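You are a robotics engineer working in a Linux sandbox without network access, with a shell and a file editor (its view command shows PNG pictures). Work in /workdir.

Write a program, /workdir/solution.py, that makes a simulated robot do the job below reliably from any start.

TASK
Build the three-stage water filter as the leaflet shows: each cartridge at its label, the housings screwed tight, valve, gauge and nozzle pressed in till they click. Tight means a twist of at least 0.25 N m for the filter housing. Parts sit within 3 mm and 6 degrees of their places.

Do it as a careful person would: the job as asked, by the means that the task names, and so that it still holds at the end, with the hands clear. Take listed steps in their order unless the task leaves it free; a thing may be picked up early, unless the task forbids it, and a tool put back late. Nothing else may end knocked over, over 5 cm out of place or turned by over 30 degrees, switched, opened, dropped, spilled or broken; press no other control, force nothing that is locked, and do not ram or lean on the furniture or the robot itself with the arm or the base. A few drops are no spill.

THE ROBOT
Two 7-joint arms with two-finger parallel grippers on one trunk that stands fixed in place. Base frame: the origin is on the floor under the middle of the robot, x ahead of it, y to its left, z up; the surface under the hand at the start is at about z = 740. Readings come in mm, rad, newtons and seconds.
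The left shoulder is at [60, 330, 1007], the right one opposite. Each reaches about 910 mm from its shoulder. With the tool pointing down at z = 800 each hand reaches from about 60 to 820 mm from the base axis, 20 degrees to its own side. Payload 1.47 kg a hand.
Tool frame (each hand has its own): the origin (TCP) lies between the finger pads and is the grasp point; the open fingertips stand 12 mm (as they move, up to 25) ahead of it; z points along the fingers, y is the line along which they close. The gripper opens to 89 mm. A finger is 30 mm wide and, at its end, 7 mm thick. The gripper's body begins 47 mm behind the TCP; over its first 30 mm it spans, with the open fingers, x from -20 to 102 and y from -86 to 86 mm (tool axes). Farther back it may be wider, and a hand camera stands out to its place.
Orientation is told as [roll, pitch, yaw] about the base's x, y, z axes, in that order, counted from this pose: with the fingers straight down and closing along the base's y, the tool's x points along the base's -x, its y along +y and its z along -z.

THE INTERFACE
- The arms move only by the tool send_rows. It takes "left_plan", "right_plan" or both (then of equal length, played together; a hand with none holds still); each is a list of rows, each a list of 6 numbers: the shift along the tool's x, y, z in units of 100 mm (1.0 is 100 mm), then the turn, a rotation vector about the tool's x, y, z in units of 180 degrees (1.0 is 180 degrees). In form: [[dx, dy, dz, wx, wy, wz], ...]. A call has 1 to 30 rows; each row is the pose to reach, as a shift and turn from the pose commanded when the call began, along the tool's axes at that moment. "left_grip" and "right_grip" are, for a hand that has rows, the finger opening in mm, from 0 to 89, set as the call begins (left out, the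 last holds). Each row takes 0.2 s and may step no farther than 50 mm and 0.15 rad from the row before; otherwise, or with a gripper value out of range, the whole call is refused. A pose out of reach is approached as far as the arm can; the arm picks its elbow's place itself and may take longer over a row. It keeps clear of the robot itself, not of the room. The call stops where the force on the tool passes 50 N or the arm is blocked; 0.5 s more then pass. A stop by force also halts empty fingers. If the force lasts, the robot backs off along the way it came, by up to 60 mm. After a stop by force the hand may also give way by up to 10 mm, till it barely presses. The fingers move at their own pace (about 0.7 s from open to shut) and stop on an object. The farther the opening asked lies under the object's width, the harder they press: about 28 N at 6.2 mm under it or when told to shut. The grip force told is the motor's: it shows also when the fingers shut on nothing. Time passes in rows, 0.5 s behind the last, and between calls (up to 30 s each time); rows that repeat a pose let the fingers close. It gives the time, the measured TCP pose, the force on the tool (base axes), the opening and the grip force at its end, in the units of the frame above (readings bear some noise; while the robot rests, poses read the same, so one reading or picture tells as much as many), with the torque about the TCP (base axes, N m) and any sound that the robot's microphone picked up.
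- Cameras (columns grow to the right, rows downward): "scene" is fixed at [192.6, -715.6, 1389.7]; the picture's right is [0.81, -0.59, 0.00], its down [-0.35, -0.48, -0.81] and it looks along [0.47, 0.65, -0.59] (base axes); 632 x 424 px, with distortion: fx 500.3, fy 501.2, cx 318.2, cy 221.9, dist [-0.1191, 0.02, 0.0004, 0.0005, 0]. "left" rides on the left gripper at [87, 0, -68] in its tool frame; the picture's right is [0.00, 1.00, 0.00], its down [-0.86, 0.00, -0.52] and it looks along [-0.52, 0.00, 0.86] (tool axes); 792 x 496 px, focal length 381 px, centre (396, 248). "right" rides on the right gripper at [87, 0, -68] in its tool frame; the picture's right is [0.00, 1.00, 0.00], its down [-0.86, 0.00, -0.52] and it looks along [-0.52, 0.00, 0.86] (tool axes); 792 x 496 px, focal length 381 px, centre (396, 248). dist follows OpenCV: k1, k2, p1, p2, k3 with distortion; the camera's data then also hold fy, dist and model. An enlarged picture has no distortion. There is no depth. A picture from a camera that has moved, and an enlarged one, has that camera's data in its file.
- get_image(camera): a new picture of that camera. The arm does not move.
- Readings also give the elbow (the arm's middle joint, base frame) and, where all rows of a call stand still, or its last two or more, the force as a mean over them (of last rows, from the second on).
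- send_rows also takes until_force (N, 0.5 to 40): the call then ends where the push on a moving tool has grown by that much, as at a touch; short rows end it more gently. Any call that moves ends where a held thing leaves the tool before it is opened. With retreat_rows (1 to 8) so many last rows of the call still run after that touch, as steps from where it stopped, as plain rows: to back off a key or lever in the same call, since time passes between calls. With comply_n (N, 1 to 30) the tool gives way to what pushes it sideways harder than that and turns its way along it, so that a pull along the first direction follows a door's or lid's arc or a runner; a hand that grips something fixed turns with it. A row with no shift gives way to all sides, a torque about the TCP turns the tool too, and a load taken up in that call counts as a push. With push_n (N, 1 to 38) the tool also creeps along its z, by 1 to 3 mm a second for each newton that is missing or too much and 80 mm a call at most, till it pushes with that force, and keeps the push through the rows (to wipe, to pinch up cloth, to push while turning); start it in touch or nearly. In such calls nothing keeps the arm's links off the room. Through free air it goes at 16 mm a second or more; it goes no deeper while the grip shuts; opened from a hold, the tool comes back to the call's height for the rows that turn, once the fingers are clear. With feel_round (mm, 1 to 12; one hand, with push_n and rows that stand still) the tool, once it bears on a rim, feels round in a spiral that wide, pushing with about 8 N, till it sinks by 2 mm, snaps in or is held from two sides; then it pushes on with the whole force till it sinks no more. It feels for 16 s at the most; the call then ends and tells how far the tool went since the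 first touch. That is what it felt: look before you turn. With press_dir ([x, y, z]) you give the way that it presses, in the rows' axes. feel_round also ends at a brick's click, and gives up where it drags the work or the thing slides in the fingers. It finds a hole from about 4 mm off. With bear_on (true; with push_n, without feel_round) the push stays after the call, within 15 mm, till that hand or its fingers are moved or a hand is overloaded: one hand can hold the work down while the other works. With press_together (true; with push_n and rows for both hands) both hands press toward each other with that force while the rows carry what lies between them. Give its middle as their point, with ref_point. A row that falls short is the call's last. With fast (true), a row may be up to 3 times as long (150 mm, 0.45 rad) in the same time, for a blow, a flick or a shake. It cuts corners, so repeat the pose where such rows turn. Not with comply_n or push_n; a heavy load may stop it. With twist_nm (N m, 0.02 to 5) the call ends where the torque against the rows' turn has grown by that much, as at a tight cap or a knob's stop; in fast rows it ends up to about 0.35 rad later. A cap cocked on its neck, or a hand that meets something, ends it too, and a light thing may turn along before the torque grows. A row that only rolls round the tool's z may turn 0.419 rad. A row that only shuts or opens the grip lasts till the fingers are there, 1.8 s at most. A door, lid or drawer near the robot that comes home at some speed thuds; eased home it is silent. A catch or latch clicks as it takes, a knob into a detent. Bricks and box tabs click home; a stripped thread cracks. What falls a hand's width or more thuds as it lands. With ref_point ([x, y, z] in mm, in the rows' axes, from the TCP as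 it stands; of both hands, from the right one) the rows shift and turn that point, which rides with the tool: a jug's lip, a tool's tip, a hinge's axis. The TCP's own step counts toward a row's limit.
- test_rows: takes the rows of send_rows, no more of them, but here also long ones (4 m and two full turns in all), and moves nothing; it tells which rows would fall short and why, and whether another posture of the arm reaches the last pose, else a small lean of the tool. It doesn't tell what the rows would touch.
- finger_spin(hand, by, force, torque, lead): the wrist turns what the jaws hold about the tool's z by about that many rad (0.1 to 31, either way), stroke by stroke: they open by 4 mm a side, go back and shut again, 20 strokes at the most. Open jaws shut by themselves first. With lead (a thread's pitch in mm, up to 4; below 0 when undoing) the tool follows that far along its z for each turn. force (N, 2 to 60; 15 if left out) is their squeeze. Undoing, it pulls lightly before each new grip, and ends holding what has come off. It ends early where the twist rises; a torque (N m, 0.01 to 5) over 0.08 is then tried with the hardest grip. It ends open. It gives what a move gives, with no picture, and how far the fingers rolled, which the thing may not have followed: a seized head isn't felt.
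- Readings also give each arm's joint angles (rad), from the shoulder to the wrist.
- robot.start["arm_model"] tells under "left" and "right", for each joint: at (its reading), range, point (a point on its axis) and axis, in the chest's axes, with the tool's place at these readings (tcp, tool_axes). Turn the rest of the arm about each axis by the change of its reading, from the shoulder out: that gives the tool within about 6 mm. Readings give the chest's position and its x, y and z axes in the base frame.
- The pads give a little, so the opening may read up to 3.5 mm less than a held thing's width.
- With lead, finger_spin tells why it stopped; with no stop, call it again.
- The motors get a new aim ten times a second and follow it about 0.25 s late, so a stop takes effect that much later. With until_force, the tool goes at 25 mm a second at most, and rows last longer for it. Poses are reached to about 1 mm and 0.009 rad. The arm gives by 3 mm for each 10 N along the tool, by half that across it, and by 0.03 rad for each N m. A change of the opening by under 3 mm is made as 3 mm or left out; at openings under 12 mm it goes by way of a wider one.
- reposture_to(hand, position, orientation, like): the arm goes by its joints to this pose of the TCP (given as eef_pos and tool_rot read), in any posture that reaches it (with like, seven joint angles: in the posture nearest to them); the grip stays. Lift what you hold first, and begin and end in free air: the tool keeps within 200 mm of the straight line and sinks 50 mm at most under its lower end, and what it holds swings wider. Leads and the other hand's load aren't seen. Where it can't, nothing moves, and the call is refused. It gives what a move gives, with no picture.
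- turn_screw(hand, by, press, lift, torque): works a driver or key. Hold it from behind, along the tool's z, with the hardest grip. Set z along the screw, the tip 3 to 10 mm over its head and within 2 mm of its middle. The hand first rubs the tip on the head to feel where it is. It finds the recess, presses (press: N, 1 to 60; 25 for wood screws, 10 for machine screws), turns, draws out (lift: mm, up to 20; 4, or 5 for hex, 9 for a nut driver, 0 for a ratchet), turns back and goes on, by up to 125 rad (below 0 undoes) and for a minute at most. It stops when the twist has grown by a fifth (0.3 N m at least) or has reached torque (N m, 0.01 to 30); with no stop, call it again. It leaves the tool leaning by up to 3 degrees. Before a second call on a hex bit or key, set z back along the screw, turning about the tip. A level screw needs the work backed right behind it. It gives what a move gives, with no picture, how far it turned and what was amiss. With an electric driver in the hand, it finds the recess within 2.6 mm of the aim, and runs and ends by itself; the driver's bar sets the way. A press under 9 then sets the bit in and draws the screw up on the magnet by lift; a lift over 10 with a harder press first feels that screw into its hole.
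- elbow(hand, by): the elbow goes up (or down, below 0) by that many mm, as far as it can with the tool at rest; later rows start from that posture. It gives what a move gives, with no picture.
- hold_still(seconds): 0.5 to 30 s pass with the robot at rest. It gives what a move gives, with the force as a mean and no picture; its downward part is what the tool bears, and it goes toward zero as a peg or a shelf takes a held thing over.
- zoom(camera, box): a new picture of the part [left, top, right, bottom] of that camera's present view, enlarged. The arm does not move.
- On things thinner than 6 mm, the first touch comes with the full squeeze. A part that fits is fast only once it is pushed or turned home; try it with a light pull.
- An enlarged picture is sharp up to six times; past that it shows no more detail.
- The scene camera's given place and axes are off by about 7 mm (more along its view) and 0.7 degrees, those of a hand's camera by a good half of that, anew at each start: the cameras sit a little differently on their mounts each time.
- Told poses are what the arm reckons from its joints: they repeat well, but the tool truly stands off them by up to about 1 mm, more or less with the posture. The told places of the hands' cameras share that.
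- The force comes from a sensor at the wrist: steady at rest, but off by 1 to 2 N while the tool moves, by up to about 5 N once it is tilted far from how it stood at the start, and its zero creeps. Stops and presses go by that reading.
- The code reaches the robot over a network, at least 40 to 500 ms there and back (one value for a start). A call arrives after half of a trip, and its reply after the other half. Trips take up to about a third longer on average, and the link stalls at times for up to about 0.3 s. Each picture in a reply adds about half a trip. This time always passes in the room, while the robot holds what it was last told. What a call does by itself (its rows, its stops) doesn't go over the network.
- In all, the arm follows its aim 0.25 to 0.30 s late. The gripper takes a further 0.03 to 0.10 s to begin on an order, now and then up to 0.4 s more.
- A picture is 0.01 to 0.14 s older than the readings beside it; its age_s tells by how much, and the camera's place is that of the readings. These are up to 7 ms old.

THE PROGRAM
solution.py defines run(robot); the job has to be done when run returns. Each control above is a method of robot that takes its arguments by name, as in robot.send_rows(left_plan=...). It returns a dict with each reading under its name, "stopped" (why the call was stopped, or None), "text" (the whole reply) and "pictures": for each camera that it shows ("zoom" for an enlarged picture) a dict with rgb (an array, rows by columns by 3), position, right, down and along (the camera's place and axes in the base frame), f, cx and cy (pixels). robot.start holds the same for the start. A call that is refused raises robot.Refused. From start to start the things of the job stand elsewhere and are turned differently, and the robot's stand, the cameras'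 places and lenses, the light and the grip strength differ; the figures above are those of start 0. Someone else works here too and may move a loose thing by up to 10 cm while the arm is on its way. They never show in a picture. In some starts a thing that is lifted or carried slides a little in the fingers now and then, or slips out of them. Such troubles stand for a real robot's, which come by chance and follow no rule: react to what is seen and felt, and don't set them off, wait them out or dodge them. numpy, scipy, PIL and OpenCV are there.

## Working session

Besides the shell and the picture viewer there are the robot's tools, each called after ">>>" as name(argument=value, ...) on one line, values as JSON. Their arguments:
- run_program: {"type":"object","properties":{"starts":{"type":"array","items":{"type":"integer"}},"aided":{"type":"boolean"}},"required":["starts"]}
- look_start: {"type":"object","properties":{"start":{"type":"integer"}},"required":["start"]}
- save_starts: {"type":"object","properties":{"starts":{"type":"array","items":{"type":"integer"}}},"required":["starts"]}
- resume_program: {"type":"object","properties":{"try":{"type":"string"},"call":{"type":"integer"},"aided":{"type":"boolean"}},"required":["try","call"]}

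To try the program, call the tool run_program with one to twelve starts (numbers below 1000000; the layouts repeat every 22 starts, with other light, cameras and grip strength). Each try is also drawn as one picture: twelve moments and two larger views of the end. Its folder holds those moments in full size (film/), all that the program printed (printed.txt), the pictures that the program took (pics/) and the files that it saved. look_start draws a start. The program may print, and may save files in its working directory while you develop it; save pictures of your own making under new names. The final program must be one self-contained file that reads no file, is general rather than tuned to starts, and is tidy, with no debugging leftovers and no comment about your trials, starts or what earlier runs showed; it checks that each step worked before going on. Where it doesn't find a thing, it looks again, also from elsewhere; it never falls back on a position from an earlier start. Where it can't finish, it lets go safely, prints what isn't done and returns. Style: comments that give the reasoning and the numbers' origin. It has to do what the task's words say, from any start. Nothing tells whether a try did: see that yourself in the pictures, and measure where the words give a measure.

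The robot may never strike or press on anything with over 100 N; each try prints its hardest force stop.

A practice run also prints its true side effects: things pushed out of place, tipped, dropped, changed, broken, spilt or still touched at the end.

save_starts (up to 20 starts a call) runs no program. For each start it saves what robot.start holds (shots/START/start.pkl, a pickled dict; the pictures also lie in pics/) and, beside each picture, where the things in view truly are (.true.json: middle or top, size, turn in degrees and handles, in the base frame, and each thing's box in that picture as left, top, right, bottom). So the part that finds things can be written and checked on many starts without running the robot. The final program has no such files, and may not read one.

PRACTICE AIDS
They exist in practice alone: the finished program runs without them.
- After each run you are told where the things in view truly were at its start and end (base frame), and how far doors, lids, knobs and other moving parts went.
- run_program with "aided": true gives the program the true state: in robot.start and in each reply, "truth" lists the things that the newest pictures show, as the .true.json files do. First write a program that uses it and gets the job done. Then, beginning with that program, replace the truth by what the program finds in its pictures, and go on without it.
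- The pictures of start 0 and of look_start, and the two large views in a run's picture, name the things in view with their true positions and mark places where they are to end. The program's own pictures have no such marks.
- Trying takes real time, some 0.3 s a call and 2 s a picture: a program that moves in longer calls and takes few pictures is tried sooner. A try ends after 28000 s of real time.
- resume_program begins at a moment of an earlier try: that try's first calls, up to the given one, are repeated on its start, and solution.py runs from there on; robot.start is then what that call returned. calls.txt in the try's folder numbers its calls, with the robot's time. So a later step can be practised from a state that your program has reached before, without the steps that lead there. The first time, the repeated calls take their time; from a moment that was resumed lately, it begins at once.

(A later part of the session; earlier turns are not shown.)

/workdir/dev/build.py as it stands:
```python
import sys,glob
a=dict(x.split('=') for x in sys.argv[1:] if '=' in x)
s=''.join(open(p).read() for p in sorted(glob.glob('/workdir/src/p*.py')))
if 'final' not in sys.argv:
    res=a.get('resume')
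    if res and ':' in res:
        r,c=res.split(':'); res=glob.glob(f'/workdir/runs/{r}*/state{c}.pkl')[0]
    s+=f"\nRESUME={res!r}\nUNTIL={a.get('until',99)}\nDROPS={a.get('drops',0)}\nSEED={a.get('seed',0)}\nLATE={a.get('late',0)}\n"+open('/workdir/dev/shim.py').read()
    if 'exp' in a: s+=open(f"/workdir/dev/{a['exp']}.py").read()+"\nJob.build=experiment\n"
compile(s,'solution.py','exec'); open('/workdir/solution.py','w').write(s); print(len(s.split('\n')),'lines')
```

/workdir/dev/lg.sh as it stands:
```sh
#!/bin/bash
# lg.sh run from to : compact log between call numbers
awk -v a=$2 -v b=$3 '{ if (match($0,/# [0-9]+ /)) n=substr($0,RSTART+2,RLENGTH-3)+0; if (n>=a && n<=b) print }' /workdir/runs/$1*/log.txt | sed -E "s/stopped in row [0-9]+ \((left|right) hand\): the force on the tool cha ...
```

```bash
cd /workdir; cat src/p6_plan.py
```

```text
# ---------------------------------------------------------------------------
# Planning: where the arms have room, how a thing can be gripped, and the ways
# between two postures.
# ---------------------------------------------------------------------------

AMPLE = 20.0       # the room kept on the way; more is not measured
OVER_TABLE = 1.5   # left under the fingertips; the tool stands off its reading by up to 1 mm
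FOREARM, UPPER_ARM = 62.0, 88.0  # radii; the upper arm's takes in its crook and the bulge of its joints
HOVER = 70.0       # from this far above its grip the hand's camera sees a thing whole
CRUISE = TABLE + 105  # no loose thing reaches up to here, wherever it may have been moved
UPRIGHT_REACH = 715.0  # how far from the shoulder, on the level, a hand gets with its fingers straight down
CHEAP, DEAREST = 3.2, 9.0  # a move that costs more than the first strains the arm or passes close by things
SLIM = 19.0        # the thickness of valve and nozzle
REGRIP = 0.6       # what one more grip costs, as it is one more chance to lose a part
LEANS = [rad(sign * angle) for angle in (15, 30, 40, 50, 60, 75, 90) for sign in (1, -1)] + [0.0]
ROUND = [turn(z=rad(angle)) for angle in range(0, 360, 15)]

Grip = collections.namedtuple("Grip", "cost tool held width swing", defaults=[0])
Stance = collections.namedtuple("Stance", "cost arm tool joints opening back")
Move = collections.namedtuple("Move", "cost thing grip pick put")


@functools.lru_cache(None)
def probe(opening):
    """Points on the hand, and how far each has to stay from things: more where they are sparse."""
    parts = [(solid, 4, 1.5) if isinstance(solid, Block) else (solid, 8, 3.5) for solid in fingers(opening)]
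    parts += [(solid, 12, 7.0) for solid in PALM]
    skins = [solid.skin(step) for solid, step, _ in parts]
    return np.vstack(skins), np.concatenate([[need] * len(skin) for skin, (_, _, need) in zip(skins, parts)])


def body(arm, tools, joints, opening, load=None):
    """Points on the hand, its load and the arm in some postures, and the room that each needs."""
    points, needs = probe(round(opening))
    if load is not None:
        points, needs = np.vstack([points, load]), np.concatenate([needs, np.ones(len(load))])
    tools = np.reshape(tools, (-1, 4, 4))
    hand = points @ tools[:, :3, :3].transpose(0, 2, 1) + tools[:, None, :3, 3]
    _, links, _ = arm.chain.forward(joints)
    upper_arm = np.linspace(links[:, 1], links[:, 3], 11, axis=1)[:, 5:]  # its first half is not over the table
    forearm = np.linspace(links[:, 3], links[:, 4], 9, axis=1)
    return np.hstack([hand, upper_arm, forearm]), np.concatenate([needs, [UPPER_ARM] * 6, [FOREARM] * 9])


def between(local, grow=0.0):
    """Of points in the frame of the pads' centre, those that lie between the pads."""
    x, _, z = local.T
    return local[(np.abs(x) < PAD + grow) & (z < PAD + grow) & (z > PAD - 44)]


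def lowered(pads, skin, height):
    """Centres the pads on what lies between them, their lowest corner no lower than `height`.
    Returns their pose and the points of the skin in its frame."""
    for _ in range(2):
        across = between(apply(inverse(pads), skin))[:, 1]
        across = across if len(across) else np.zeros(1)
        pads = pads @ shift(y=(across.min() + across.max()) / 2)
        corner = pads[2, 3] - np.abs(pads[2, :3]) @ (PAD, np.ptp(across) / 2 + 11, PAD)
        pads = raised(pads, max(0, height - corner))
    return pads, apply(inverse(pads), skin)


def grip_at(cost, pads, width, where):
    tool = pads @ shift(z=PAD - fingertip(width))
    return Grip(cost, tool, inverse(tool) @ where, width)


def rod_grips(thing):
    """The ways to grip a part across its axis, so that it can be fitted."""
    kind = thing.kind
    upright = abs(thing.pose[2, 2]) > 0.85
    ends = [thing.pose]
    if kind.reversible and not upright:
        ends.append(thing.pose @ shift(z=2 * kind.middle[2]) @ turn(x=math.pi))
    for where in ends:
        skin = apply(where, kind.skin)
        level = math.atan2(where[2, 1], where[2, 0])
        spins = ([(0, spin) for spin in ROUND] if upright else
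                 [(0.6 * abs(roll), turn(z=level + half + rad(12 * roll))) for half in (0, math.pi) for roll in (0, 1, -1)])
        for (penalty, spin), lean, (rank, height) in itertools.product(spins, LEANS, enumerate(kind.holds)):
            wanted = where @ shift(z=height) @ spin @ pose(TOOL_DOWN) @ turn(y=lean)
            if wanted[2, 2] > 0.05:
                continue
            pads, local = lowered(wanted, skin, TABLE + OVER_TABLE)
            if np.abs((inverse(pads) @ wanted)[::2, 3]).max() < PAD - 3:
                grip = grip_at(0.3 * rank + penalty, pads, min(np.ptp(between(local)[:, 1]), WIDEST), where)
                # The camera should see the part's lower end from the side, to aim it at its place.
                sight = np.linalg.norm(np.cross(unit(grip.held[:3, 3] - CAMERA[:3, 3]), grip.held[:3, 2]))
                yield grip._replace(cost=grip.cost + ramp(sight, 0.5, 0.2))


def level_grips(thing):
    """Pads that close about level on a thing: in every direction and lean, at every place."""
    skin = apply(thing.pose, thing.kind.fine)
    top, middle = skin[:, 2].max(), thing.middle
    heights = [TABLE + OVER_TABLE] if top < TABLE + 21 else [top - 10, min(top - 18, middle[2] - 8) if top < TABLE + 60 else top - 25]
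    for yaw, lean, roll in itertools.product(ROUND, (0, 15, -15, 30, -30, 45, -45, -60), (0, 8, -8)):
        attitude = yaw @ pose(TOOL_DOWN) @ turn(y=-rad(lean)) @ turn(x=rad(roll))
        aside = (skin - middle) @ yaw[:3, 0]
        for place, height in itertools.product(spread(aside.min() - 10, aside.max() + 10, 3 + thing.kind.radius / 15), heights):
            near = skin[np.abs(aside - place) < 26]
            pads = shift(*(middle + place * yaw[:3, 0])[:2], height + PAD) @ attitude
            yield (0.03 * abs(roll) + 0.02 * abs(place), *lowered(pads, near, height))


def swung(thing, angle):
    """A thing's pose after a turn about the vertical through the middle of its axis."""
    hub = apply(thing.pose, (0, 0, thing.kind.middle[2]))
    return shift(*hub) @ turn(z=angle) @ shift(*-hub) @ thing.pose


def at_rest(thing):
    """The pose into which a thing settles on the table, with its axis upright or level."""
    axis = thing.pose[:3, 2]
    settled = unit(axis * ((0, 0, 1) if abs(axis[2]) > 0.7 else (1, 1, 0)))
    where = shift(*thing.middle) @ turn(*np.cross(axis, settled)) @ shift(*-thing.middle) @ thing.pose
    return raised(where, TABLE - apply(where, thing.kind.fine)[:, 2].min())


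def loose_grips(thing):
    """Any firm grip, to get a thing out of a corner. It is firm if both pads bear with their faces,
    not their edges, at places that lie opposite within the angle of friction; and it is sure if
    that stays so when the pads are some millimetres off. Pads that close aslant on the middle of
    a slim lying part will do as well, as they swing it into their own direction."""
    slim = thing.kind in (TUBE, VALVE, NOZZLE) and abs(thing.pose[2, 2]) < 0.3
    hub = apply(thing.pose, (0, 0, thing.kind.middle[2]))
    for cost, pads, local in level_grips(thing):
        touched = between(local, -3)
        least, width, outer, most = (np.ptp(between(local, grow)[:, 1]) if len(between(local, grow)) else 0 for grow in (-5, -3, 1.5, 3))
        if not width or not 7 < outer < WIDEST - 12:
            continue
        a, b = (touched[side * touched[:, 1] > (side * touched[:, 1]).max() - 0.7][:, ::2] for side in (-1, 1))
        offset = np.maximum(0, np.maximum(a.min(0) - b.max(0), b.min(0) - a.max(0)))
        swing = wrap(2 * (math.atan2(*pads[1::-1, 1]) + math.pi / 2 - math.atan2(*thing.pose[1::-1, 2]))) / 2
        if outer < width + 1.5 and np.linalg.norm(offset) < 0.2 * width:
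            yield grip_at(cost + 0.5 + ramp(width, 50, 75) + 2 * ramp(most - least, 1, 8), pads, width, thing.pose)
        elif slim and abs(swing) < rad(62) and np.linalg.norm((hub - pads[:3, 3])[:2]) < 12:
            x, y, z = apply(inverse(pads), hub)
            grip = grip_at(cost + 0.6 + abs(swing) + 4 * abs(pads[2, 1]) + 2 * ramp(max(abs(x), z), PAD - 4, PAD + 1),
                           pads, SLIM, shift(*-y * pads[:2, 1]) @ swung(thing, swing))
            yield grip._replace(width=outer, swing=swing)


def raking_tools(thing, direction):
    """Poses of a shut hand that can draw a part in some direction: its fingertips come down behind the
    part, or else till 4 mm over its back. The less they reach down its side, the more it costs."""
    skin, points = thing.skin, probe(0)[0]
    foot, top = max(skin[:, 2].min(), TABLE) + 3, skin[:, 2].max()
    heights = np.arange(foot, top + 6, 2)
    for yaw, lean, spin in itertools.product(ROUND[::2], (0, 20, 40, 60), ROUND[::6]):
        attitude = yaw @ pose(TOOL_DOWN) @ turn(y=rad(lean)) @ spin
        tips = apply(attitude, points[points[:, 2] > 5][::2])
        end = tips[tips[:, 2] < tips[:, 2].min() + 2]
        corner = np.array([*end[:, :2].mean(0), end[:, 2].min()])
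        rear = ((thing.middle - skin) @ direction).max() + np.ptp(end @ direction) / 2 + 5
        for behind in (-rear / 2, 0, rear / 2, rear):
            spots = (thing.middle - behind * direction) * (1, 1, 0) + heights[:, None] * UP - corner
            blocked = np.flatnonzero(thing.distance(tips + spots[:, None]).min(1) < 4)
            lowest = blocked.max(initial=-1) + 1
            if lowest < len(heights) and (behind > 0 or heights[lowest] > top - 1):
                yield ramp(top - heights[lowest], 8, -4) if behind > 0 else 1, shift(*spots[lowest]) @ attitude


def ring_attitude(side, half=0.0, lean=0):
    """The tool's attitude for closing along one of a ring's radii."""
    return turn(z=math.atan2(side[1], side[0]) + math.pi / 2 + half) @ pose(TOOL_DOWN) @ turn(y=rad(lean))


def ring_tool(tip, side, attitude, opening):
    """The tool with the end of its outer pad at `tip`, and its lowest corner at that height.
    A leaning finger meets the ring only with the part of its end that is near that corner."""
    slope = attitude[2, 0]
    corner = -math.copysign(PAD, slope)
    bearing = corner * (1 - min(1, 3 / max(abs(slope) * 2 * PAD, 1e-6)))
    tool = shift(*tip - opening / 2 * side) @ attitude @ shift(-bearing, 0, -fingertip(opening))
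    return raised(tool, (bearing - corner) * slope)


def ring_grips(thing, sides, floor):
    """Grips on a ring's wall, which leave it round. The fingertips stand 3 mm over its underside,
    or over the `floor` inside it; they feel their way from there."""
    for (cost, side), half, lean in itertools.product(sides, (0, math.pi), (0, 8, -8, 16, -16, 24, -24)):
        centre = thing.pose[:3, 3].copy()
        centre[2] = 3 + max(centre[2] - RING_RADIUS * side @ thing.pose[:3, 2], floor)
        tool = ring_tool(centre + (RING_RADIUS * abs(thing.pose[2, 2]) + 5.6) * side, side, ring_attitude(side, half, lean), 20)
        level = shift(*thing.pose[:2, 3], centre[2] - 3)
        yield Grip(cost + abs(lean) / 8, tool, inverse(tool) @ level, 6)


class Room:
    """The things on the table as obstacles, and what the arms can do among them."""

    def __init__(self, arms, things, cruise=CRUISE):
        self.arms, self.things, self.cruise = arms, things, cruise

    def gaps(self, points, needs, without):
        """For each posture, by how much it keeps off the things, and how low it reaches."""
        gaps = np.full(points.shape[:2], AMPLE)
        needs = np.broadcast_to(needs, gaps.shape)
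        under = points[..., 2] - needs
        for thing in self.things:
            if thing is not without:
                near = under < thing.skin[:, 2].max() + AMPLE
                near[near] = np.linalg.norm(points[near] - thing.middle, axis=1) < thing.kind.radius + needs[near] + AMPLE
                if near.any():
                    gaps[near] = np.minimum(gaps[near], thing.distance(points[near]) - needs[near])
        return gaps.min(1), under.min(1)

    @staticmethod
    def reachable(arm, tools, rise, spare=0.0):
        """For the tool poses that an arm reaches, also `rise` higher and `spare` farther out: the strain,
        index and posture."""
        tools = np.reshape(tools, (-1, 4, 4))
        joints, good = arm.chain.solve(tools)
        strain = np.zeros(len(tools))
        if good.any():
            beyond = raised(tools[good], rise)
            beyond[:, :2, 3] += spare * unit(beyond[:, :2, 3] - arm.chain.shoulder[:2])
            higher, fine = arm.chain.solve(beyond, joints[good])
            ease = np.minimum(arm.chain.ease(joints[good]), arm.chain.ease(higher))
            down = -tools[good, 2, 2]
            strain[good] = (ramp(ease, 0.2, LEAST_EASE) + 0.15 * np.abs(joints[good, 4]) + 0.1 * np.abs(joints[good, 2])
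                            + 0.5 * ramp(np.abs(joints[good, 6]), 2.6, 3) + 0.4 * (1 - down) + ramp(down, 0.5, 0))
            good[good] = fine
        for bad in arm.shunned:
            strain += (ramp(np.linalg.norm(tools[:, :3, 3] - bad[:3, 3], axis=1), 40, 15)
                       * ramp(Rotation.from_matrix(tools[:, :3, :3] @ bad[:3, :3].T).magnitude(), 0.7, 0.2))
        return [(strain[i], i, joints[i]) for i in np.flatnonzero(good)]

    def stance(self, cost, arm, tool, joints, thing, where, width):
        """An arm with its fingers open round a thing in some pose, if they have room for that and a way
        out: straight up, or first back along the fingers, which also lets a low hand's camera see it.
        What the arm holds already does fit its hand, whatever the models say."""
        own = Thing(thing.kind, where)
        for play, penalty in ((14, 0), (7, 0.6)):
            opening = min(width + play, WIDEST)
            points, needs = body(arm, tool, joints, opening)
            (gap,), (lowest,) = self.gaps(points, needs, thing)
            for back in ((0, 45) if tool[2, 2] < -0.45 else (45, 0)) if gap > 0 and lowest > TABLE - 1 else ():
                way = [-back * share * tool[:3, 2] for share in (0, 0.33, 0.67, 1) if back or not share]
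                moved = points + np.array(way + [way[-1] + height * UP for height in (12, 24, 36, 48)])[:, None]
                close = (own.distance(moved) - needs).min(1)
                loose = thing.kind is RING or close.min() > (min(0, close[0] - 1) if thing is arm.load else 0)
                # Farther up only the leaflet can be in the way, as it overhangs.
                higher = moved[-1] + np.arange(24, 220, 24)[:, None, None] * UP
                if loose and all(self.gaps(some, needs, thing)[0].min() > least for some, least in ((moved, 0), (higher, 4))):
                    return Stance(cost + penalty + 0.8 * ramp(gap, 6, 0), arm, tool, joints, opening, back)
        return None

    def put(self, arm, thing, grip, goals, rise):
        """The easiest stance for setting a thing down in one of some poses, each with its cost."""
        tools = [where @ inverse(grip.held) for _, where in goals]
        best = None
        for cost, i, joints in sorted(((strain + goals[i][0], i, joints) for strain, i, joints in self.reachable(arm, tools, rise)),
                                      key=lambda entry: entry[0]):
            if best and best.cost <= cost:
                break
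            stance = self.stance(cost, arm, tools[i], joints, thing, goals[i][1], grip.width)
            if stance and (not best or stance.cost < best.cost):
                best = stance
        return best

    def free(self, thing, poses):
        """Whether a thing can pass through some poses and at most graze the others."""
        return self.gaps(np.array([apply(where, thing.kind.skin) for where in poses]), 0, thing)[0].min() > -2.5

    def picks(self, grips, spare=0.0):
        """The grips that an arm reaches: their cost so far, the arm, grip and posture, the cheapest first."""
        grips = list(grips)
        return sorted(((grips[i].cost + strain, arm, grips[i], joints) for arm in self.arms if grips
                       for strain, i, joints in self.reachable(arm, [grip.tool for grip in grips], HOVER, spare)),
                      key=lambda entry: entry[0])

    def pick(self, thing, cost, arm, grip, joints):
        """The stance for a grip, if the fingers have room to close as well, and the thing to swing."""
        stance = self.stance(cost, arm, grip.tool, joints, thing, thing.pose, grip.width)
        if not stance or self.gaps(*body(arm, grip.tool, joints, SLIM if grip.swing else grip.width), thing)[0][0] < -1.5:
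            return None
        swings = [swung(thing, share * grip.swing) for share in (0.33, 0.67, 1)]
        return stance if not grip.swing or self.free(thing, swings) else None

    def first_pick(self, thing, picks):
        return next(filter(None, (self.pick(thing, *pick) for pick in picks)), None)

    def move(self, thing, picks, goals, rise=HOVER, limit=DEAREST):
        """The cheapest way to take a thing to one of some poses, if there is one under `limit`."""
        best, puts = None, {}
        for cost, arm, grip, joints in picks:
            if cost + 0.1 > limit:
                break
            pick = self.pick(thing, cost, arm, grip, joints)
            if pick and pick.cost < limit:
                # Grips that hold the thing's axis alike fare alike at the goal.
                key = arm, *np.round(grip.held[:3, 2], 2), *np.round(grip.held[:3, 3])
                if key not in puts:
                    puts[key] = self.put(arm, thing, grip, goals, rise)
                if puts[key] and pick.cost + puts[key].cost < limit:
                    limit = pick.cost + puts[key].cost
                    best = Move(limit, thing, grip, pick, puts[key])
        return best

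    def ways_out(self, thing):
        """Level shifts that take a part toward the open table and past the others, each with its cost."""
        for spin in ROUND[::2]:
            ways = []
            for length in range(15, 91, 15):
                moved = Thing(thing.kind, shift(*length * spin[:3, 0] + 2 * UP) @ thing.pose)
                if not self.free(thing, [moved.pose]):
                    break
                (gap,), _ = self.gaps(apply(at_rest(moved), thing.kind.skin)[None], 0, thing)
                ways.append((2 * ramp(gap, AMPLE, -AMPLE) + abs(length - 60) / 60 + spin[0, 0] / 3, length * spin[:3, 0]))
            yield from sorted(ways, key=lambda entry: entry[0])[:1]

    def rake(self, thing):
        """The stance in which the shut fingertips best bear on a part to move it out of a corner, and the shift to make."""
        options = [(cost + slight, tool, way) for cost, way in sorted(self.ways_out(thing), key=lambda entry: entry[0])[:5]
                   for slight, tool in raking_tools(thing, unit(way))]
        reached = [(options[i][0] + strain, arm, *options[i][1:], joints) for arm in self.arms if options
                   for strain, i, joints in self.reachable(arm, [tool for _, tool, _ in options], HOVER)]
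        for cost, arm, tool, way, joints in sorted(reached, key=lambda entry: entry[0]):
            stance = self.stance(cost, arm, tool, joints, thing, thing.pose, 0)
            if stance:
                tools = [shift(*share * way - UP) @ tool for share in (0.25, 0.5, 0.75, 1)]
                postures, good = arm.chain.solve(tools, joints)
                if good.all() and self.gaps(*body(arm, tools, postures, 0), thing)[0].min() > 0:
                    return stance._replace(opening=0), way
        return None, None

    def without(self, thing, *added):
        return Room(self.arms, [other for other in self.things if other is not thing] + list(added))

    def clearance(self, arm, tools, joints):
        """For an arm as it is now, with its load, in some postures: the room round it, and its
        height over the cruising level."""
        load = apply(arm.held, arm.load.kind.skin) if arm.load else None
        gaps, lowest = self.gaps(*body(arm, tools, joints, arm.opening, load), arm.load)
        return np.array([gaps, np.minimum(lowest - self.cruise, AMPLE)])

    def clear_above(self, arm, tool, joints):
        """The lowest pose straight above this one that has ample room, or else has most, and its posture."""
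        tools = np.array([raised(tool, height) for height in range(0, 241, 15)])
        postures, good = arm.chain.solve(tools, joints)
        room = self.clearance(arm, tools, postures)
        good &= room[0] > min(room[0, 0], 0) - 3
        good[0] = True
        worth = (1, 0.1) @ np.minimum(room, AMPLE - 1)
        best = np.where(np.logical_and.accumulate(good), worth, -np.inf).argmax()
        return tools[best], postures[best]

    def straight(self, arm, tool, joints):
        """Whether a pose is so near, and the way there so free, that the tool can go straight."""
        if np.abs(joints - arm.joints).max() > 0.5 or apart(arm.pose, tool) > 120:
            return False
        postures = np.linspace(arm.joints, joints, 8)
        gaps = self.clearance(arm, [partway(arm.pose, tool, share) for share in np.linspace(0, 1, 8)], postures)[0]
        return gaps.min() > min(gaps[0], gaps[-1], 6) - 1

    def route(self, arm, goal):
        """Postures that lead from the arm's own to `goal`, with room all along the straight lines
        between their joint angles: the shortest way over some stops that lie higher or nearer."""
        ends = np.array([arm.joints, goal])
        seeds = np.repeat([*ends, ends.mean(0)], 10, 0)
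        tools = arm.chain.forward(seeds)[0]
        inward = unit((arm.chain.shoulder - tools[:, :3, 3]) * (1, 1, 0))
        for tool, way, (up, back) in zip(tools, inward, itertools.cycle(itertools.product((25, 60, 120, 220, 330), (0, 140)))):
            tool[:3, 3] += up * UP + back * way
        stops, good = arm.chain.solve(tools, seeds)
        stops = np.vstack([ends, stops[good], arm.chain.solve(parking(arm))[0]])
        least = np.minimum(self.clearance(arm, arm.chain.forward(ends)[0], ends).min(1) - 4, (AMPLE - 5, 0))
        lengths = np.linalg.norm((stops[:, None] - stops) * (1, 1, 0.7, 1, 0.4, 0.4, 0.15), axis=2)

        def passable(a, b):
            postures = np.linspace(stops[a], stops[b], int(lengths[a, b] / 0.04) + 3)
            return all((self.clearance(arm, arm.chain.forward(some)[0], some).min(1) > least).all()
                       for some in (postures[::4], postures))

        heap, done = [(0, 0, [0])], set()
        while heap:
            _, length, path = heapq.heappop(heap)
            here = path[-1]
            if here in done or here and not passable(path[-2], here):
                continue
            if here == 1:
                return stops[path[1:]]
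            done.add(here)
            for onward in set(range(len(stops))) - done:
                longer = length + lengths[here, onward] + 0.1
                heapq.heappush(heap, (longer + lengths[onward, 1], longer, path + [onward]))
        raise Refusal(f"the {arm.name} arm has no free way to its goal")


def parking(arm):
    """Beside the robot's chest: out of the other arm's way and sight, and above the leaflet."""
    return shift(*PARKED * (1, arm.side, 1)) @ turn(z=math.pi) @ pose(TOOL_DOWN)
```

```bash
cd /workdir; python3 dev/build.py; cat dev/t25.py; ls runs | tail -8
```

```text
2652 lines
# kinematic dry run of the whole job, with routes
exec(open('/workdir/dev/t6.py').read().split("if __name__")[0])
import traceback
class Fake:
    class Refused(Exception): pass
    def __init__(s,n): s.start=R(n).start; s.calls=0; s.repos=0; s.notes=[]
    def bind(s,arms): s.arms={a.name:a for a in arms}; s.state={a.name:[a.joints.copy(),a.chain.forward(a.joints)[0][0],89.] for a in arms}
    def reply(s,text='',stopped=None):
        s.calls+=1; r=dict(text=text,stopped=stopped)
        for h,(q,T,w) in s.state.items():
            r.update({h+'_tool_rot':Rotation.from_matrix(T[:3,:3]@TOOL_DOWN).as_euler('xyz'),h+'_eef_pos':T[:3,3],h+'_joint angles':q,h+'_wrist_force':[0,0,0],h+'_grip_width':w})
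        return r
    def send_rows(s,**k):
        h='left' if 'left_plan' in k else 'right'; st=s.state[h]; a=s.arms[h]; T0=a.aim; text=''
        if h+'_grip' in k: st[2]=max(k[h+'_grip'],10)
        prev=T0
        for row in k[h+'_plan']:
            T=T0@shift(*np.array(row[:3])*100)@turn(*np.array(row[3:])*math.pi)
            if apart(prev,T)>50 or twisted(prev,T)>0.15: raise s.Refused('step')
            prev=T
            if row is k[h+'_plan'][-1] or apart(T,st[1])>20 or twisted(T,st[1])>.1:
                q,g=a.chain.solve(T,st[0]); st[0]=q[0]; st[1]=T
                if not g[0]:
                    F=a.chain.forward(q)[0][0]; s.notes.append(f'ik {h} {T[:3,3].round()} ease {a.chain.ease(q)[0]:.2f} err {apart(F,T):.0f} {[f.name for f in traceback.extract_stack()][-8:-3]}')
        return s.reply(text)
    def reposture_to(s,hand,position,like,orientation):
        st=s.state[hand]; st[0]=np.array(like); st[1]=s.arms[hand].chain.forward(st[0])[0][0]; s.repos+=1; return s.reply()
    def finger_spin(s,**k): return s.reply(stopped='torque')
Arm.picture=lambda s:None
Arm.touch=lambda s,t,f,step=0:bool(s.line(t))
Arm.press=lambda s,m,d:setattr(s,'clicks',s.clicks+1)
_fit=fit; fit=lambda *a,**k:None
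class Dry(Job):
    def __init__(s,n):
        s.fake=Fake(n); super().__init__(s.fake); s.fake.bind(s.arms); s.n=n; s.out=f'{n}:'
    def survey(s):
        K,s.table,m=pickle.load(open(f'/workdir/data/w{s.n}.pkl','rb')); T=[Thing(KINDS[k],p) for k,p in K]
        for arm in s.arms: arm.line(raised(arm.aim,max(0,OVER_LEAFLET+90-arm.pose[2,3])))
        s.out+=f' o{len(s.overview())}'; s.things+=T[:2]; s.manifold=T[0]; T[0].fitted=True; s.room.cruise=CRUISE
        middle=apply(s.manifold.pose,(0,0,DECK))
        s.out+=f" views {[len(s.look_round(arm,middle+(0,50*arm.side,0),270,4)) for arm in s.arms[::-1]]}"
        s.things+=T[2:]; return []
    def gone(s,*a): return False
    def measure_load(s,*a): pass
    def mouth(s,p,v): return apply(p.frame,(0,0,p.entry)),p.frame[:3,3]
    def see_seated(s,t,p,v): t.pose=raised(p.frame,p.home)
    def seen_at(s,*a): return 1
    def feel_in_place(s,t,p,h):
        arm,_=s.set_fingers_on(t,0); arm.line(raised(arm.aim,HOVER)); t.pose=raised(p.frame,p.home)
    def close_on(s,arm,t,held,a,b): arm.grip(max(b-6,6)); arm.load,arm.held=t,held
    def lower(s,arm,h,way): arm.line(raised(way[-1],4))
    def inspect(s,p):
        n=len(s.look_round(s.working_arm(),apply(p.frame,(0,0,75)),230,3)); s.out+=f' i{n}'; a=s.working_arm(); s.look_down(apply(p.frame,(0,0,75)),170); s.out+='='if a is s.working_arm() else 'X'
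        t=p.thing; t.pose=shift(*p.frame[:2,3],TABLE+(p.home if s.clicks()>p.clicks else p.rest))@upright(t.pose)
    def cock(s,ring,stance,f):
        side=unit(stance.tool[:3,1]*(1,1,0)); side*=np.sign(side@(stance.tool[:3,3]-ring.middle)); before=ring.pose
        s.out+=f' cock{min(s.cocking_ways(ring,side,pose(stance.tool[:3,:3])))[0]:.1f}'
        super().cock(ring,stance,f)
    def take(s,t,plan):
        m=plan(); k=t.kind
        if m: s.out+=f' {k.name[0]}{k.name.split()[-1][0]}{m.pick.arm.name[0].upper()}{lean(m.pick.tool)}/{lean(m.put.tool)}({m.cost:.1f})'+(f'w{m.grip.width:.0f}'+(f's{math.degrees(m.grip.swing):.0f}' if m.grip.swing else '') if k in TOP_GRIPS else '')
        return super().take(t,plan)
    def set_down(s,*a): s.out+='>'; return super().set_down(*a)
    def slide(s,t,*a): s.out+=' SLIDE'; return super().slide(t,*a)
    def persist(s,step,*a):
        try: return step(*a)
        except Trouble as e:
            s.out+=f' !!{e} {[f.name for f in traceback.extract_tb(e.__traceback__)][1:]}'
            for arm in s.arms: arm.load=None
            if a:
                p=a[0]; t=p.thing or [t for t in s.all_of(p.kind) if not t.fitted][0]; t.pose=raised(p.frame,p.home); t.fitted=True
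if __name__=='__main__':
  for n in map(int,sys.argv[1:]):
    t0=time.time(); j=Dry(n)
    try: j.build(); j.leave()
    except Trouble as e: j.out+=f' !!!{e}'
    print(j.out,f'calls {j.fake.calls} repos {j.fake.repos} {time.time()-t0:.0f}s',*['\n     '+x for x in j.fake.notes[:6]],flush=True)
053_start113
053_start119
053_start121
054_start122
054_start124
054_start125
055_start127
056_start127
```

>>> run_program(starts=[128,118], aided=true)

```text
start 128: the program ran to its end; ended at 2461 s after 996 calls; force stops 0; side effects: none; picture: runs/057_start128/film.png
truly, at the start (base frame, mm): seal ring middle [604.0, -201.0, 760.0], turned -103.0 degrees; core tube middle [707.0, -361.0, 790.0], turned -75.0 degrees; sediment cartridge middle [694.0, 343.0, 776.0], turned -8.0 degrees; seal ring middle [692.0, -221.0, 760.0], turned -103.0 degrees; core tube middle [755.0, -348.0, 790.0], turned -75.0 degrees; carbon cartridge middle [767.0, 244.0, 776.0], turned -63.0 degrees; seal ring middle [780.0, -240.0, 760.0], turned -103.0 degrees; core tube middle [804.0, -334.0, 790.0], turned -75.0 degrees; resin cartridge middle [450.0, 204.0, 776.0], turned 16.0 degrees; filter housing middle [446.0, 369.0, 767.0], turned 74.0 degrees; filter housing middle [638.0, 448.0, 767.0], turned 29.0 degrees; filter housing middle [749.0, 481.0, 767.0], turned 95.0 degrees; inlet valve middle [724.0, -40.0, 748.0], turned -17.0 degrees; pressure gauge middle [854.0, -2.0, 762.0], turned -24.0 degrees; outlet nozzle middle [777.0, -120.0, 789.0], turned -90.0 degrees; seal holder middle [692.0, -221.0, 750.0], turned -103.0 degrees
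truly, at the end (base frame, mm): seal ring middle [640.0, 70.0, 772.0], turned 138.0 degrees; sediment cartridge middle [641.0, 158.0, 820.0], turned 23.0 degrees; seal ring middle [641.0, 158.0, 772.0], turned -60.0 degrees; carbon cartridge middle [639.0, 70.0, 820.0], turned -17.0 degrees; seal ring middle [640.0, -19.0, 772.0], turned -52.0 degrees; core tube middle [640.0, 158.0, 814.0], turned -31.0 degrees; resin cartridge middle [640.0, -18.0, 820.0], turned -13.0 degrees; filter housing middle [640.0, -18.0, 821.0], turned 43.0 degrees; filter housing middle [640.0, 158.0, 821.0], turned -109.0 degrees; filter housing middle [640.0, 70.0, 821.0], turned 58.0 degrees; inlet valve middle [608.0, 238.0, 804.0], turned -89.0 degrees; pressure gauge middle [672.0, 238.0, 794.0], turned -90.0 degrees; outlet nozzle middle [710.0, -10.0, 747.0], turned -160.0 degrees
[57] Trying again, as the outlet nozzle seems not to be where it was.
[705] Trying again, as the fingers did not close on the outlet nozzle.
[763] Trying again, as the outlet nozzle is not at its place.
[783] Trying again, as the outlet nozzle had to be raked out of a corner.
[805] Trying again, as the outlet nozzle had to be raked out of a corner.
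[826] Trying again, as the outlet nozzle had to be raked out of a corner.
[847] Trying again, as the outlet nozzle had to be raked out of a corner.
[865] Trying again, as the outlet nozzle seems not to be where it was.
[894] Trying again, as the outlet nozzle had to be raked out of a corner.
[921] Trying again, as the outlet nozzle had to be raked out of a corner.
[945] Trying again, as the outlet nozzle had to be raked out of a corner.
[973] Trying again, as the outlet nozzle does not keep still.
[992] Trying again, as the outlet nozzle seems not to be where it was.
[992] Giving up, as 12 attempts have failed. Not fitted: outlet nozzle.
[996] END calls 996 t 2461 cpu 1014 pics 167

start 118: the program ran to its end; ended at 2118 s after 879 calls; force stops 0; side effects: none; picture: runs/057_start118/film.png
truly, at the start (base frame, mm): seal ring middle [797.0, -77.0, 760.0], turned 74.0 degrees; core tube middle [749.0, 104.0, 790.0], turned 95.0 degrees; sediment cartridge middle [726.0, -552.0, 776.0], turned 112.0 degrees; seal ring middle [710.0, -52.0, 760.0], turned 74.0 degrees; core tube middle [699.0, 100.0, 790.0], turned 95.0 degrees; carbon cartridge middle [499.0, -550.0, 776.0], turned 17.0 degrees; seal ring middle [624.0, -27.0, 760.0], turned 74.0 degrees; core tube middle [649.0, 96.0, 790.0], turned 95.0 degrees; resin cartridge middle [841.0, -512.0, 776.0], turned 43.0 degrees; filter housing middle [597.0, -680.0, 767.0], turned -14.0 degrees; filter housing middle [729.0, -709.0, 767.0], turned -65.0 degrees; filter housing middle [575.0, -807.0, 767.0], turned -117.0 degrees; inlet valve middle [352.0, -304.0, 748.0], turned -98.0 degrees; pressure gauge middle [387.0, -205.0, 762.0], turned 8.0 degrees; outlet nozzle middle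 [318.0, -178.0, 747.0], turned 172.0 degrees; leaflet middle [347.0, -551.0, 873.0], turned 94.0 degrees
truly, at the end (base frame, mm): seal ring middle [610.0, -231.0, 772.0], turned 65.0 degrees; core tube middle [610.0, -232.0, 814.0], turned 60.0 degrees; sediment cartridge middle [610.0, -407.0, 820.0], turned -37.0 degrees; seal ring middle [611.0, -320.0, 772.0], turned -89.0 degrees; core tube middle [610.0, -320.0, 814.0], turned -165.0 degrees; carbon cartridge middle [611.0, -319.0, 820.0], turned 122.0 degrees; resin cartridge middle [611.0, -231.0, 820.0], turned -61.0 degrees; filter housing middle [610.0, -408.0, 821.0], turned 100.0 degrees; filter housing middle [610.0, -232.0, 821.0], turned -72.0 degrees; filter housing middle [610.0, -320.0, 821.0], turned -113.0 degrees; inlet valve middle [642.0, -487.0, 804.0], turned 90.0 degrees; pressure gauge middle [578.0, -488.0, 794.0], turned 88.0 degrees; outlet nozzle middle [610.0, -142.0, 813.0], turned 89.0 degrees; leaflet middle [347.0, -551.0, 873.0], turned 94.0 degrees
[199] Trying again, as the left arm falls short of its goal.
[235] Trying again, as the leaflet seems not to be where it was.
[879] END calls 879 t 2118 cpu 231 pics 131
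```

```bash
cd /workdir; dev/lg.sh 057_start128 675 810
```

```text
 # 675 1561s L send 1 [673.1 238.3 842.1] F [-2.6 2.2 10.7] w 25.7 
 # 676 1562s L send 1 [673.8 238.5 842.3] F [-2.8 2.3 13.3] w 26.1 
 # 677 1563s L send 1 [673.7 238.5 842.2] F [-2.7 2.8 16.6] w 26.1 
 # 678 1564s L send 1 [673.1 238.3 841.9] F [-1.5 3.1 20.9] w 26.4 
 # 679 1565s L send 1 [673.1 238.1 841.8] F [-1. 3.8 24.4] w 26.7 
 # 680 1566s L send 1 [673. 237.9 841.8] F [-2.6 3.9 29.3] w 24.8 
 # 681 1567s L send 1 [673. 238. 841.7] F [-2. 3.1 31.5] w 24.8 
 # 682 1568s L send 1 [672.4 238.4 841. ] F [-2.2 3.1 34.3] w 25.1 ['heard: snap']
 # 683 1569s L send 2 [672.8 239.7 841.1] F [-0.4 0.6 1.3] w 26.4 stopped in row 2 (left hand): the held thing left the tool
 # 684 1570s L send 1 [673. 239.6 861. ] F [-0.5 1. 1. ] w 26.4 
 > inspect pressure gauge
 # 685 1572s L send 2 [672.3 240. 891.6] F [-0.6 1. 0.5] w 26.4 
 # 687 1575s L send 1 {g: 89.0} [613.8 203.9 928.9] F [-1. 1.4 0.8] Tz -0.2 w 88.8 
 # 694 1584s L send 1 [653.4 203.7 883. ] F [-0.9 1.3 1. ] Tz -0.14 w 88.8 
 < inspect foot 771.6 err [ 0.3 -0.1 -0.3] tilt 1/0 yaw -90/-90.0
== 14 outlet nozzle call 695 t 1584 cpu 136
> take outlet nozzle
 > come_to outlet nozzle
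 # 696 1587s L send 1 [652.3 204.4 897.2] F [-0.7 1.4 0.7] Tz -0.13 w 88.8 
 # 699 1593s R send 1 {g: 52.26} [ 250.1 -480.3 1130. ] F [ 0.3 1.2 -0.4] w 51.5 
 # 702 1598s R send 2 [ 772.4 -118.4 866.5] F [ 0. 0.6 -0.5] w 51.5 
 # 703 picture 104 right come_to
 gone? seal holder False moved 2.5 err [ 1. -1.4 0.5] tilt 0/0 yaw 167/-103.0
 gone? outlet nozzle True moved 0.0 err [-0.2 0.2 -0.7] tilt 0/0 yaw -89/-90.0
 < come_to right lean 15/15 cost 0.5 w 38 s 0 o 52 back 0/0 err [-0.2 0.2 -0.7] tilt 0/0 yaw -89/-90.0
 # 704 1604s R send 28 {u: 5} [ 772.7 -118.4 797. ] F [ 0.4 0.6 -0.7] w 51.5 
 # 705 1605s R send 1 {g: 0.0} [ 772.6 -118.6 796.5] F [ 0.4 0.8 -0.9] Tz -0.05 w 18.8 
Trying again, as the fingers did not close on the outlet nozzle.
> recover
 # 706 1606s R send 1 {g: 32.8} [ 772.7 -118.6 796.6] F [ 0.1 0.8 -0.4] w 32.3 
 # 707 1608s R send 5 [ 772.1 -118.8 901.1] F [ 0.1 1. -0.5] w 32.3 
 # 710 1616s R send 1 {g: 89.0} [640.2 -40.7 946.9] F [ 0. 0.8 -0.3] Tz -0.11 w 88.8 
 > take_stock
 gone? seal holder False moved 1.8 err [-0.4 -0.1 0.5] tilt 0/0 yaw 167/-103.0
 gone? fitting block False moved 2.0 
 < take_stock missing []
> take outlet nozzle
 > come_to outlet nozzle
 # 728 1672s R send 1 {g: 52.61} [ 726.8 -223.1 908.1] F [ 0.3 0.9 -0.7] Tz -0.06 w 52.8 
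 # 731 1680s R send 2 [ 777.6 -130.7 865.7] F [ 0.6 0.7 -0.2] w 52.8 
 # 732 picture 112 right come_to
 gone? fitting block False moved 8.5 err [ 0.9 -0.3 0. ] tilt 90/0 yaw 90/179.0
 gone? outlet nozzle False moved 1.7 err [ 1.2 -0.1 -0.7] tilt 0/0 yaw -57/-56.0
 < come_to right lean 30/30 cost 0.5 w 39 s 0 o 53 back 0/0 err [ 1.2 -0.1 -0.7] tilt 0/0 yaw -57/-56.0
 # 733 1682s R send 1 [ 779.8 -131. 866.4] F [ 0.5 0.9 -0.3] w 52.8 
 # 734 1688s R send 28 {u: 5} [ 779.7 -130.2 795.8] F [ 0.5 0.6 -0.7] w 52.8 
 # 735 1690s R send 1 {g: 0.0} [ 779.8 -130.3 796.8] F [0. 1.3 2.3] w 29.7 
 # 736 1693s R send 10 {u: 14} [ 779.8 -130.6 826. ] F [ 0.2 0.7 -0.8] Tz -0.05 w 29.7 
> insert outlet nozzle
 # 737 1694s R send 4 [ 779.5 -130.2 915.1] F [ 0.3 0.6 -1.3] w 29.7 
 # 739 1698s R send 3 [652. -97. 858.5] F [ 0.7 1. -0.6] Tz 0.05 w 29.0 
 # 740 picture 113 right aim
 > measure_load
 < measure_load [640.7 -98.6 813.5] share 0.16 err [-7.4 -1.6 0.9] tilt 0/14 yaw 36/27.0
 > mouth outlet nozzle
 < mouth [ 0.4 -0.3 46.3]
 # 741 1700s R send 2 [652.7 -97.5 845.2] F [ 0. 1.2 -0.7] w 29.0 
 > lower
 # 742 1704s R send 16 {u: 3.5} [653.2 -96.8 826.4] F [ 0.7 1. -0.7] w 29.0 
 # 743 1706s R send 7 {u: 3.5} [653.7 -96.7 821.8] F [0.4 1.2 0.5] w 28.4 TOUCH
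 # 744 1707s R send 3 {u: 3.5} [653.6 -96.8 821.9] F [0.2 1.3 0.2] w 28.4 TOUCH
 # 745 picture 114 right push_past_seal
 > measure_load
 < measure_load [642.3 -98.1 773.5] share 0.21 err [-7.5 -1.3 -3.1] tilt 1/16 yaw 37/26.0
 > press
 # 746 1709s R send 1 [653.6 -96.8 821.9] F [0. 1. 0.] w 28.4 
 # 747 1710s R send 1 [653.6 -96.8 821.9] F [0.1 1. 0. ] w 28.4 
 # 748 1711s R send 1 {g: 44.7} [653.6 -96.8 821.9] F [ 0.2 1.2 -0.5] w 45.2 
 # 749 1713s R send 7 [653.5 -96.7 892.1] F [ 0.3 0.9 -0.7] w 45.2 
> seat outlet nozzle
 > inspect outlet nozzle
 # 750 1714s R send 1 [653.7 -96.9 906.7] F [ 0.4 1. -0.8] w 45.2 
 # 752 1717s R send 1 {g: 89.0} [ 640.7 -130.7 943.8] F [ 0.3 1.3 -0.2] w 88.4 
 > feel_in_place outlet nozzle outlet nozzle
 > set_fingers_on outlet nozzle
 # 759 1726s R send 1 {g: 0.0} [673.2 -98.8 944.3] F [ 0.4 1. -0.4] w 0.0 
 # 761 1736s R send 30 {u: 3} [640.6 -97.9 891.2] F [ 0. 1.7 -0.5] w 0.0 
 # 762 1740s R send 20 {u: 3} [641.1 -98.5 867.6] F [ 0.6 1.2 -0.1] w 0.0 
 < set_fingers_on 22.7
 # 763 1742s R send 3 [640.7 -98.4 937.7] F [ 0.2 1. -0.7] w 0.0 
Trying again, as the outlet nozzle is not at its place.
> recover
 # 764 1743s R send 1 {g: 14.0} [640.9 -98.4 938.1] F [ 0.1 1.4 -0.4] w 13.9 
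 # 765 1745s R send 5 [ 590.2 -195.1 980. ] F [ 0.2 1. -0.5] w 13.9 
 # 766 1746s R send 1 {g: 89.0} [ 590.5 -194.9 980.3] F [ 0.2 0.8 -0.7] w 88.8 
 > take_stock
 gone? fitting block False moved 6.4 err [ 0.3 12.6 0. ] tilt 90/0 yaw 93/-177.0
 < take_stock missing []
> make_room outlet nozzle
> rake outlet nozzle
 # 776 1789s R send 1 {g: 0.0} [641.2 -8.2 980.2] F [ 0.3 1. -0.2] w 0.0 
 # 778 1791s R send 2 [714.1 -25.1 860.8] F [ 1. 0.9 -0.2] Tz 0.06 w 0.0 
 # 779 1798s R send 28 {u: 3} [713.9 -24.4 790.6] F [ 0.3 1. -0.5] w 0.0 
 # 780 1800s R send 8 {u: 3} [714.1 -24.6 786.6] F [0.1 0.8 0. ] w 0.0 TOUCH
 # 781 1801s R send 5 {u: 3} [714.6 -24.4 786.7] F [0.1 0.7 0.4] w 0.0 TOUCH
 # 782 1807s R send 24 {u: 12} [714.1 -84.1 786.8] F [ 0.8 0.8 -0.8] w 0.0 
 # 783 1809s R send 7 [714.2 -84.8 856.9] F [ 0.6 0.8 -0.8] w 0.0 
Trying again, as the outlet nozzle had to be raked out of a corner.
> recover
 # 784 1810s R send 1 {g: 14.0} [714.2 -84.6 856.7] F [ 0.7 0.9 -0.8] w 13.9 
 # 785 1811s R send 2 [713.9 -84.5 901.9] F [ 0.4 0.7 -0.6] w 13.9 
 # 788 1818s R send 1 {g: 89.0} [ 710.9 -180.8 979.8] F [ 0.6 0.5 -0.5] w 88.8 
 > take_stock
 gone? fitting block False moved 4.5 err [-0.1 8.1 0. ] tilt 90/0 yaw 93/-177.0
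 < take_stock missing []
> make_room outlet nozzle
> rake outlet nozzle
 # 798 1860s R send 1 {g: 0.0} [624.5 -31.4 980.3] F [ 0.8 1. -0.7] w 0.0 
 # 800 1865s R send 2 [726.8 -48.1 853.4] F [ 0.2 0.8 -0.2] w 0.0 
 # 801 1871s R send 28 {u: 3} [726.1 -48.5 782.2] F [ 0.4 0.8 -0.6] w 0.0 
 # 802 1874s R send 8 {u: 3} [726.7 -49.1 773.7] F [ 0.7 0.3 -0.6] w 0.0 
 # 803 1875s R send 1 [726.3 -48.8 774.8] F [ 0.3 0.5 -0.2] w 0.0 
 # 804 1878s R send 12 {u: 12} [741.6 -74.4 775.2] F [ 0.5 0.9 -0.8] w 0.0 
 # 805 1880s R send 7 [741.4 -74.9 845. ] F [ 0.4 0.7 -0.7] w 0.0 
Trying again, as the outlet nozzle had to be raked out of a corner.
> recover
 # 806 1881s R send 1 {g: 14.0} [741.4 -74.7 845.1] F [ 0.4 0.6 -0.8] w 13.9 
 # 807 1882s R send 3 [741.3 -74.7 903.1] F [ 0.6 0.6 -1.5] w 13.9 
 # 810 1887s R send 1 {g: 89.0} [629.6 -45.4 980.9] F [ 0.7 0.8 -0.3] Tz -0.1 w 88.8 
```

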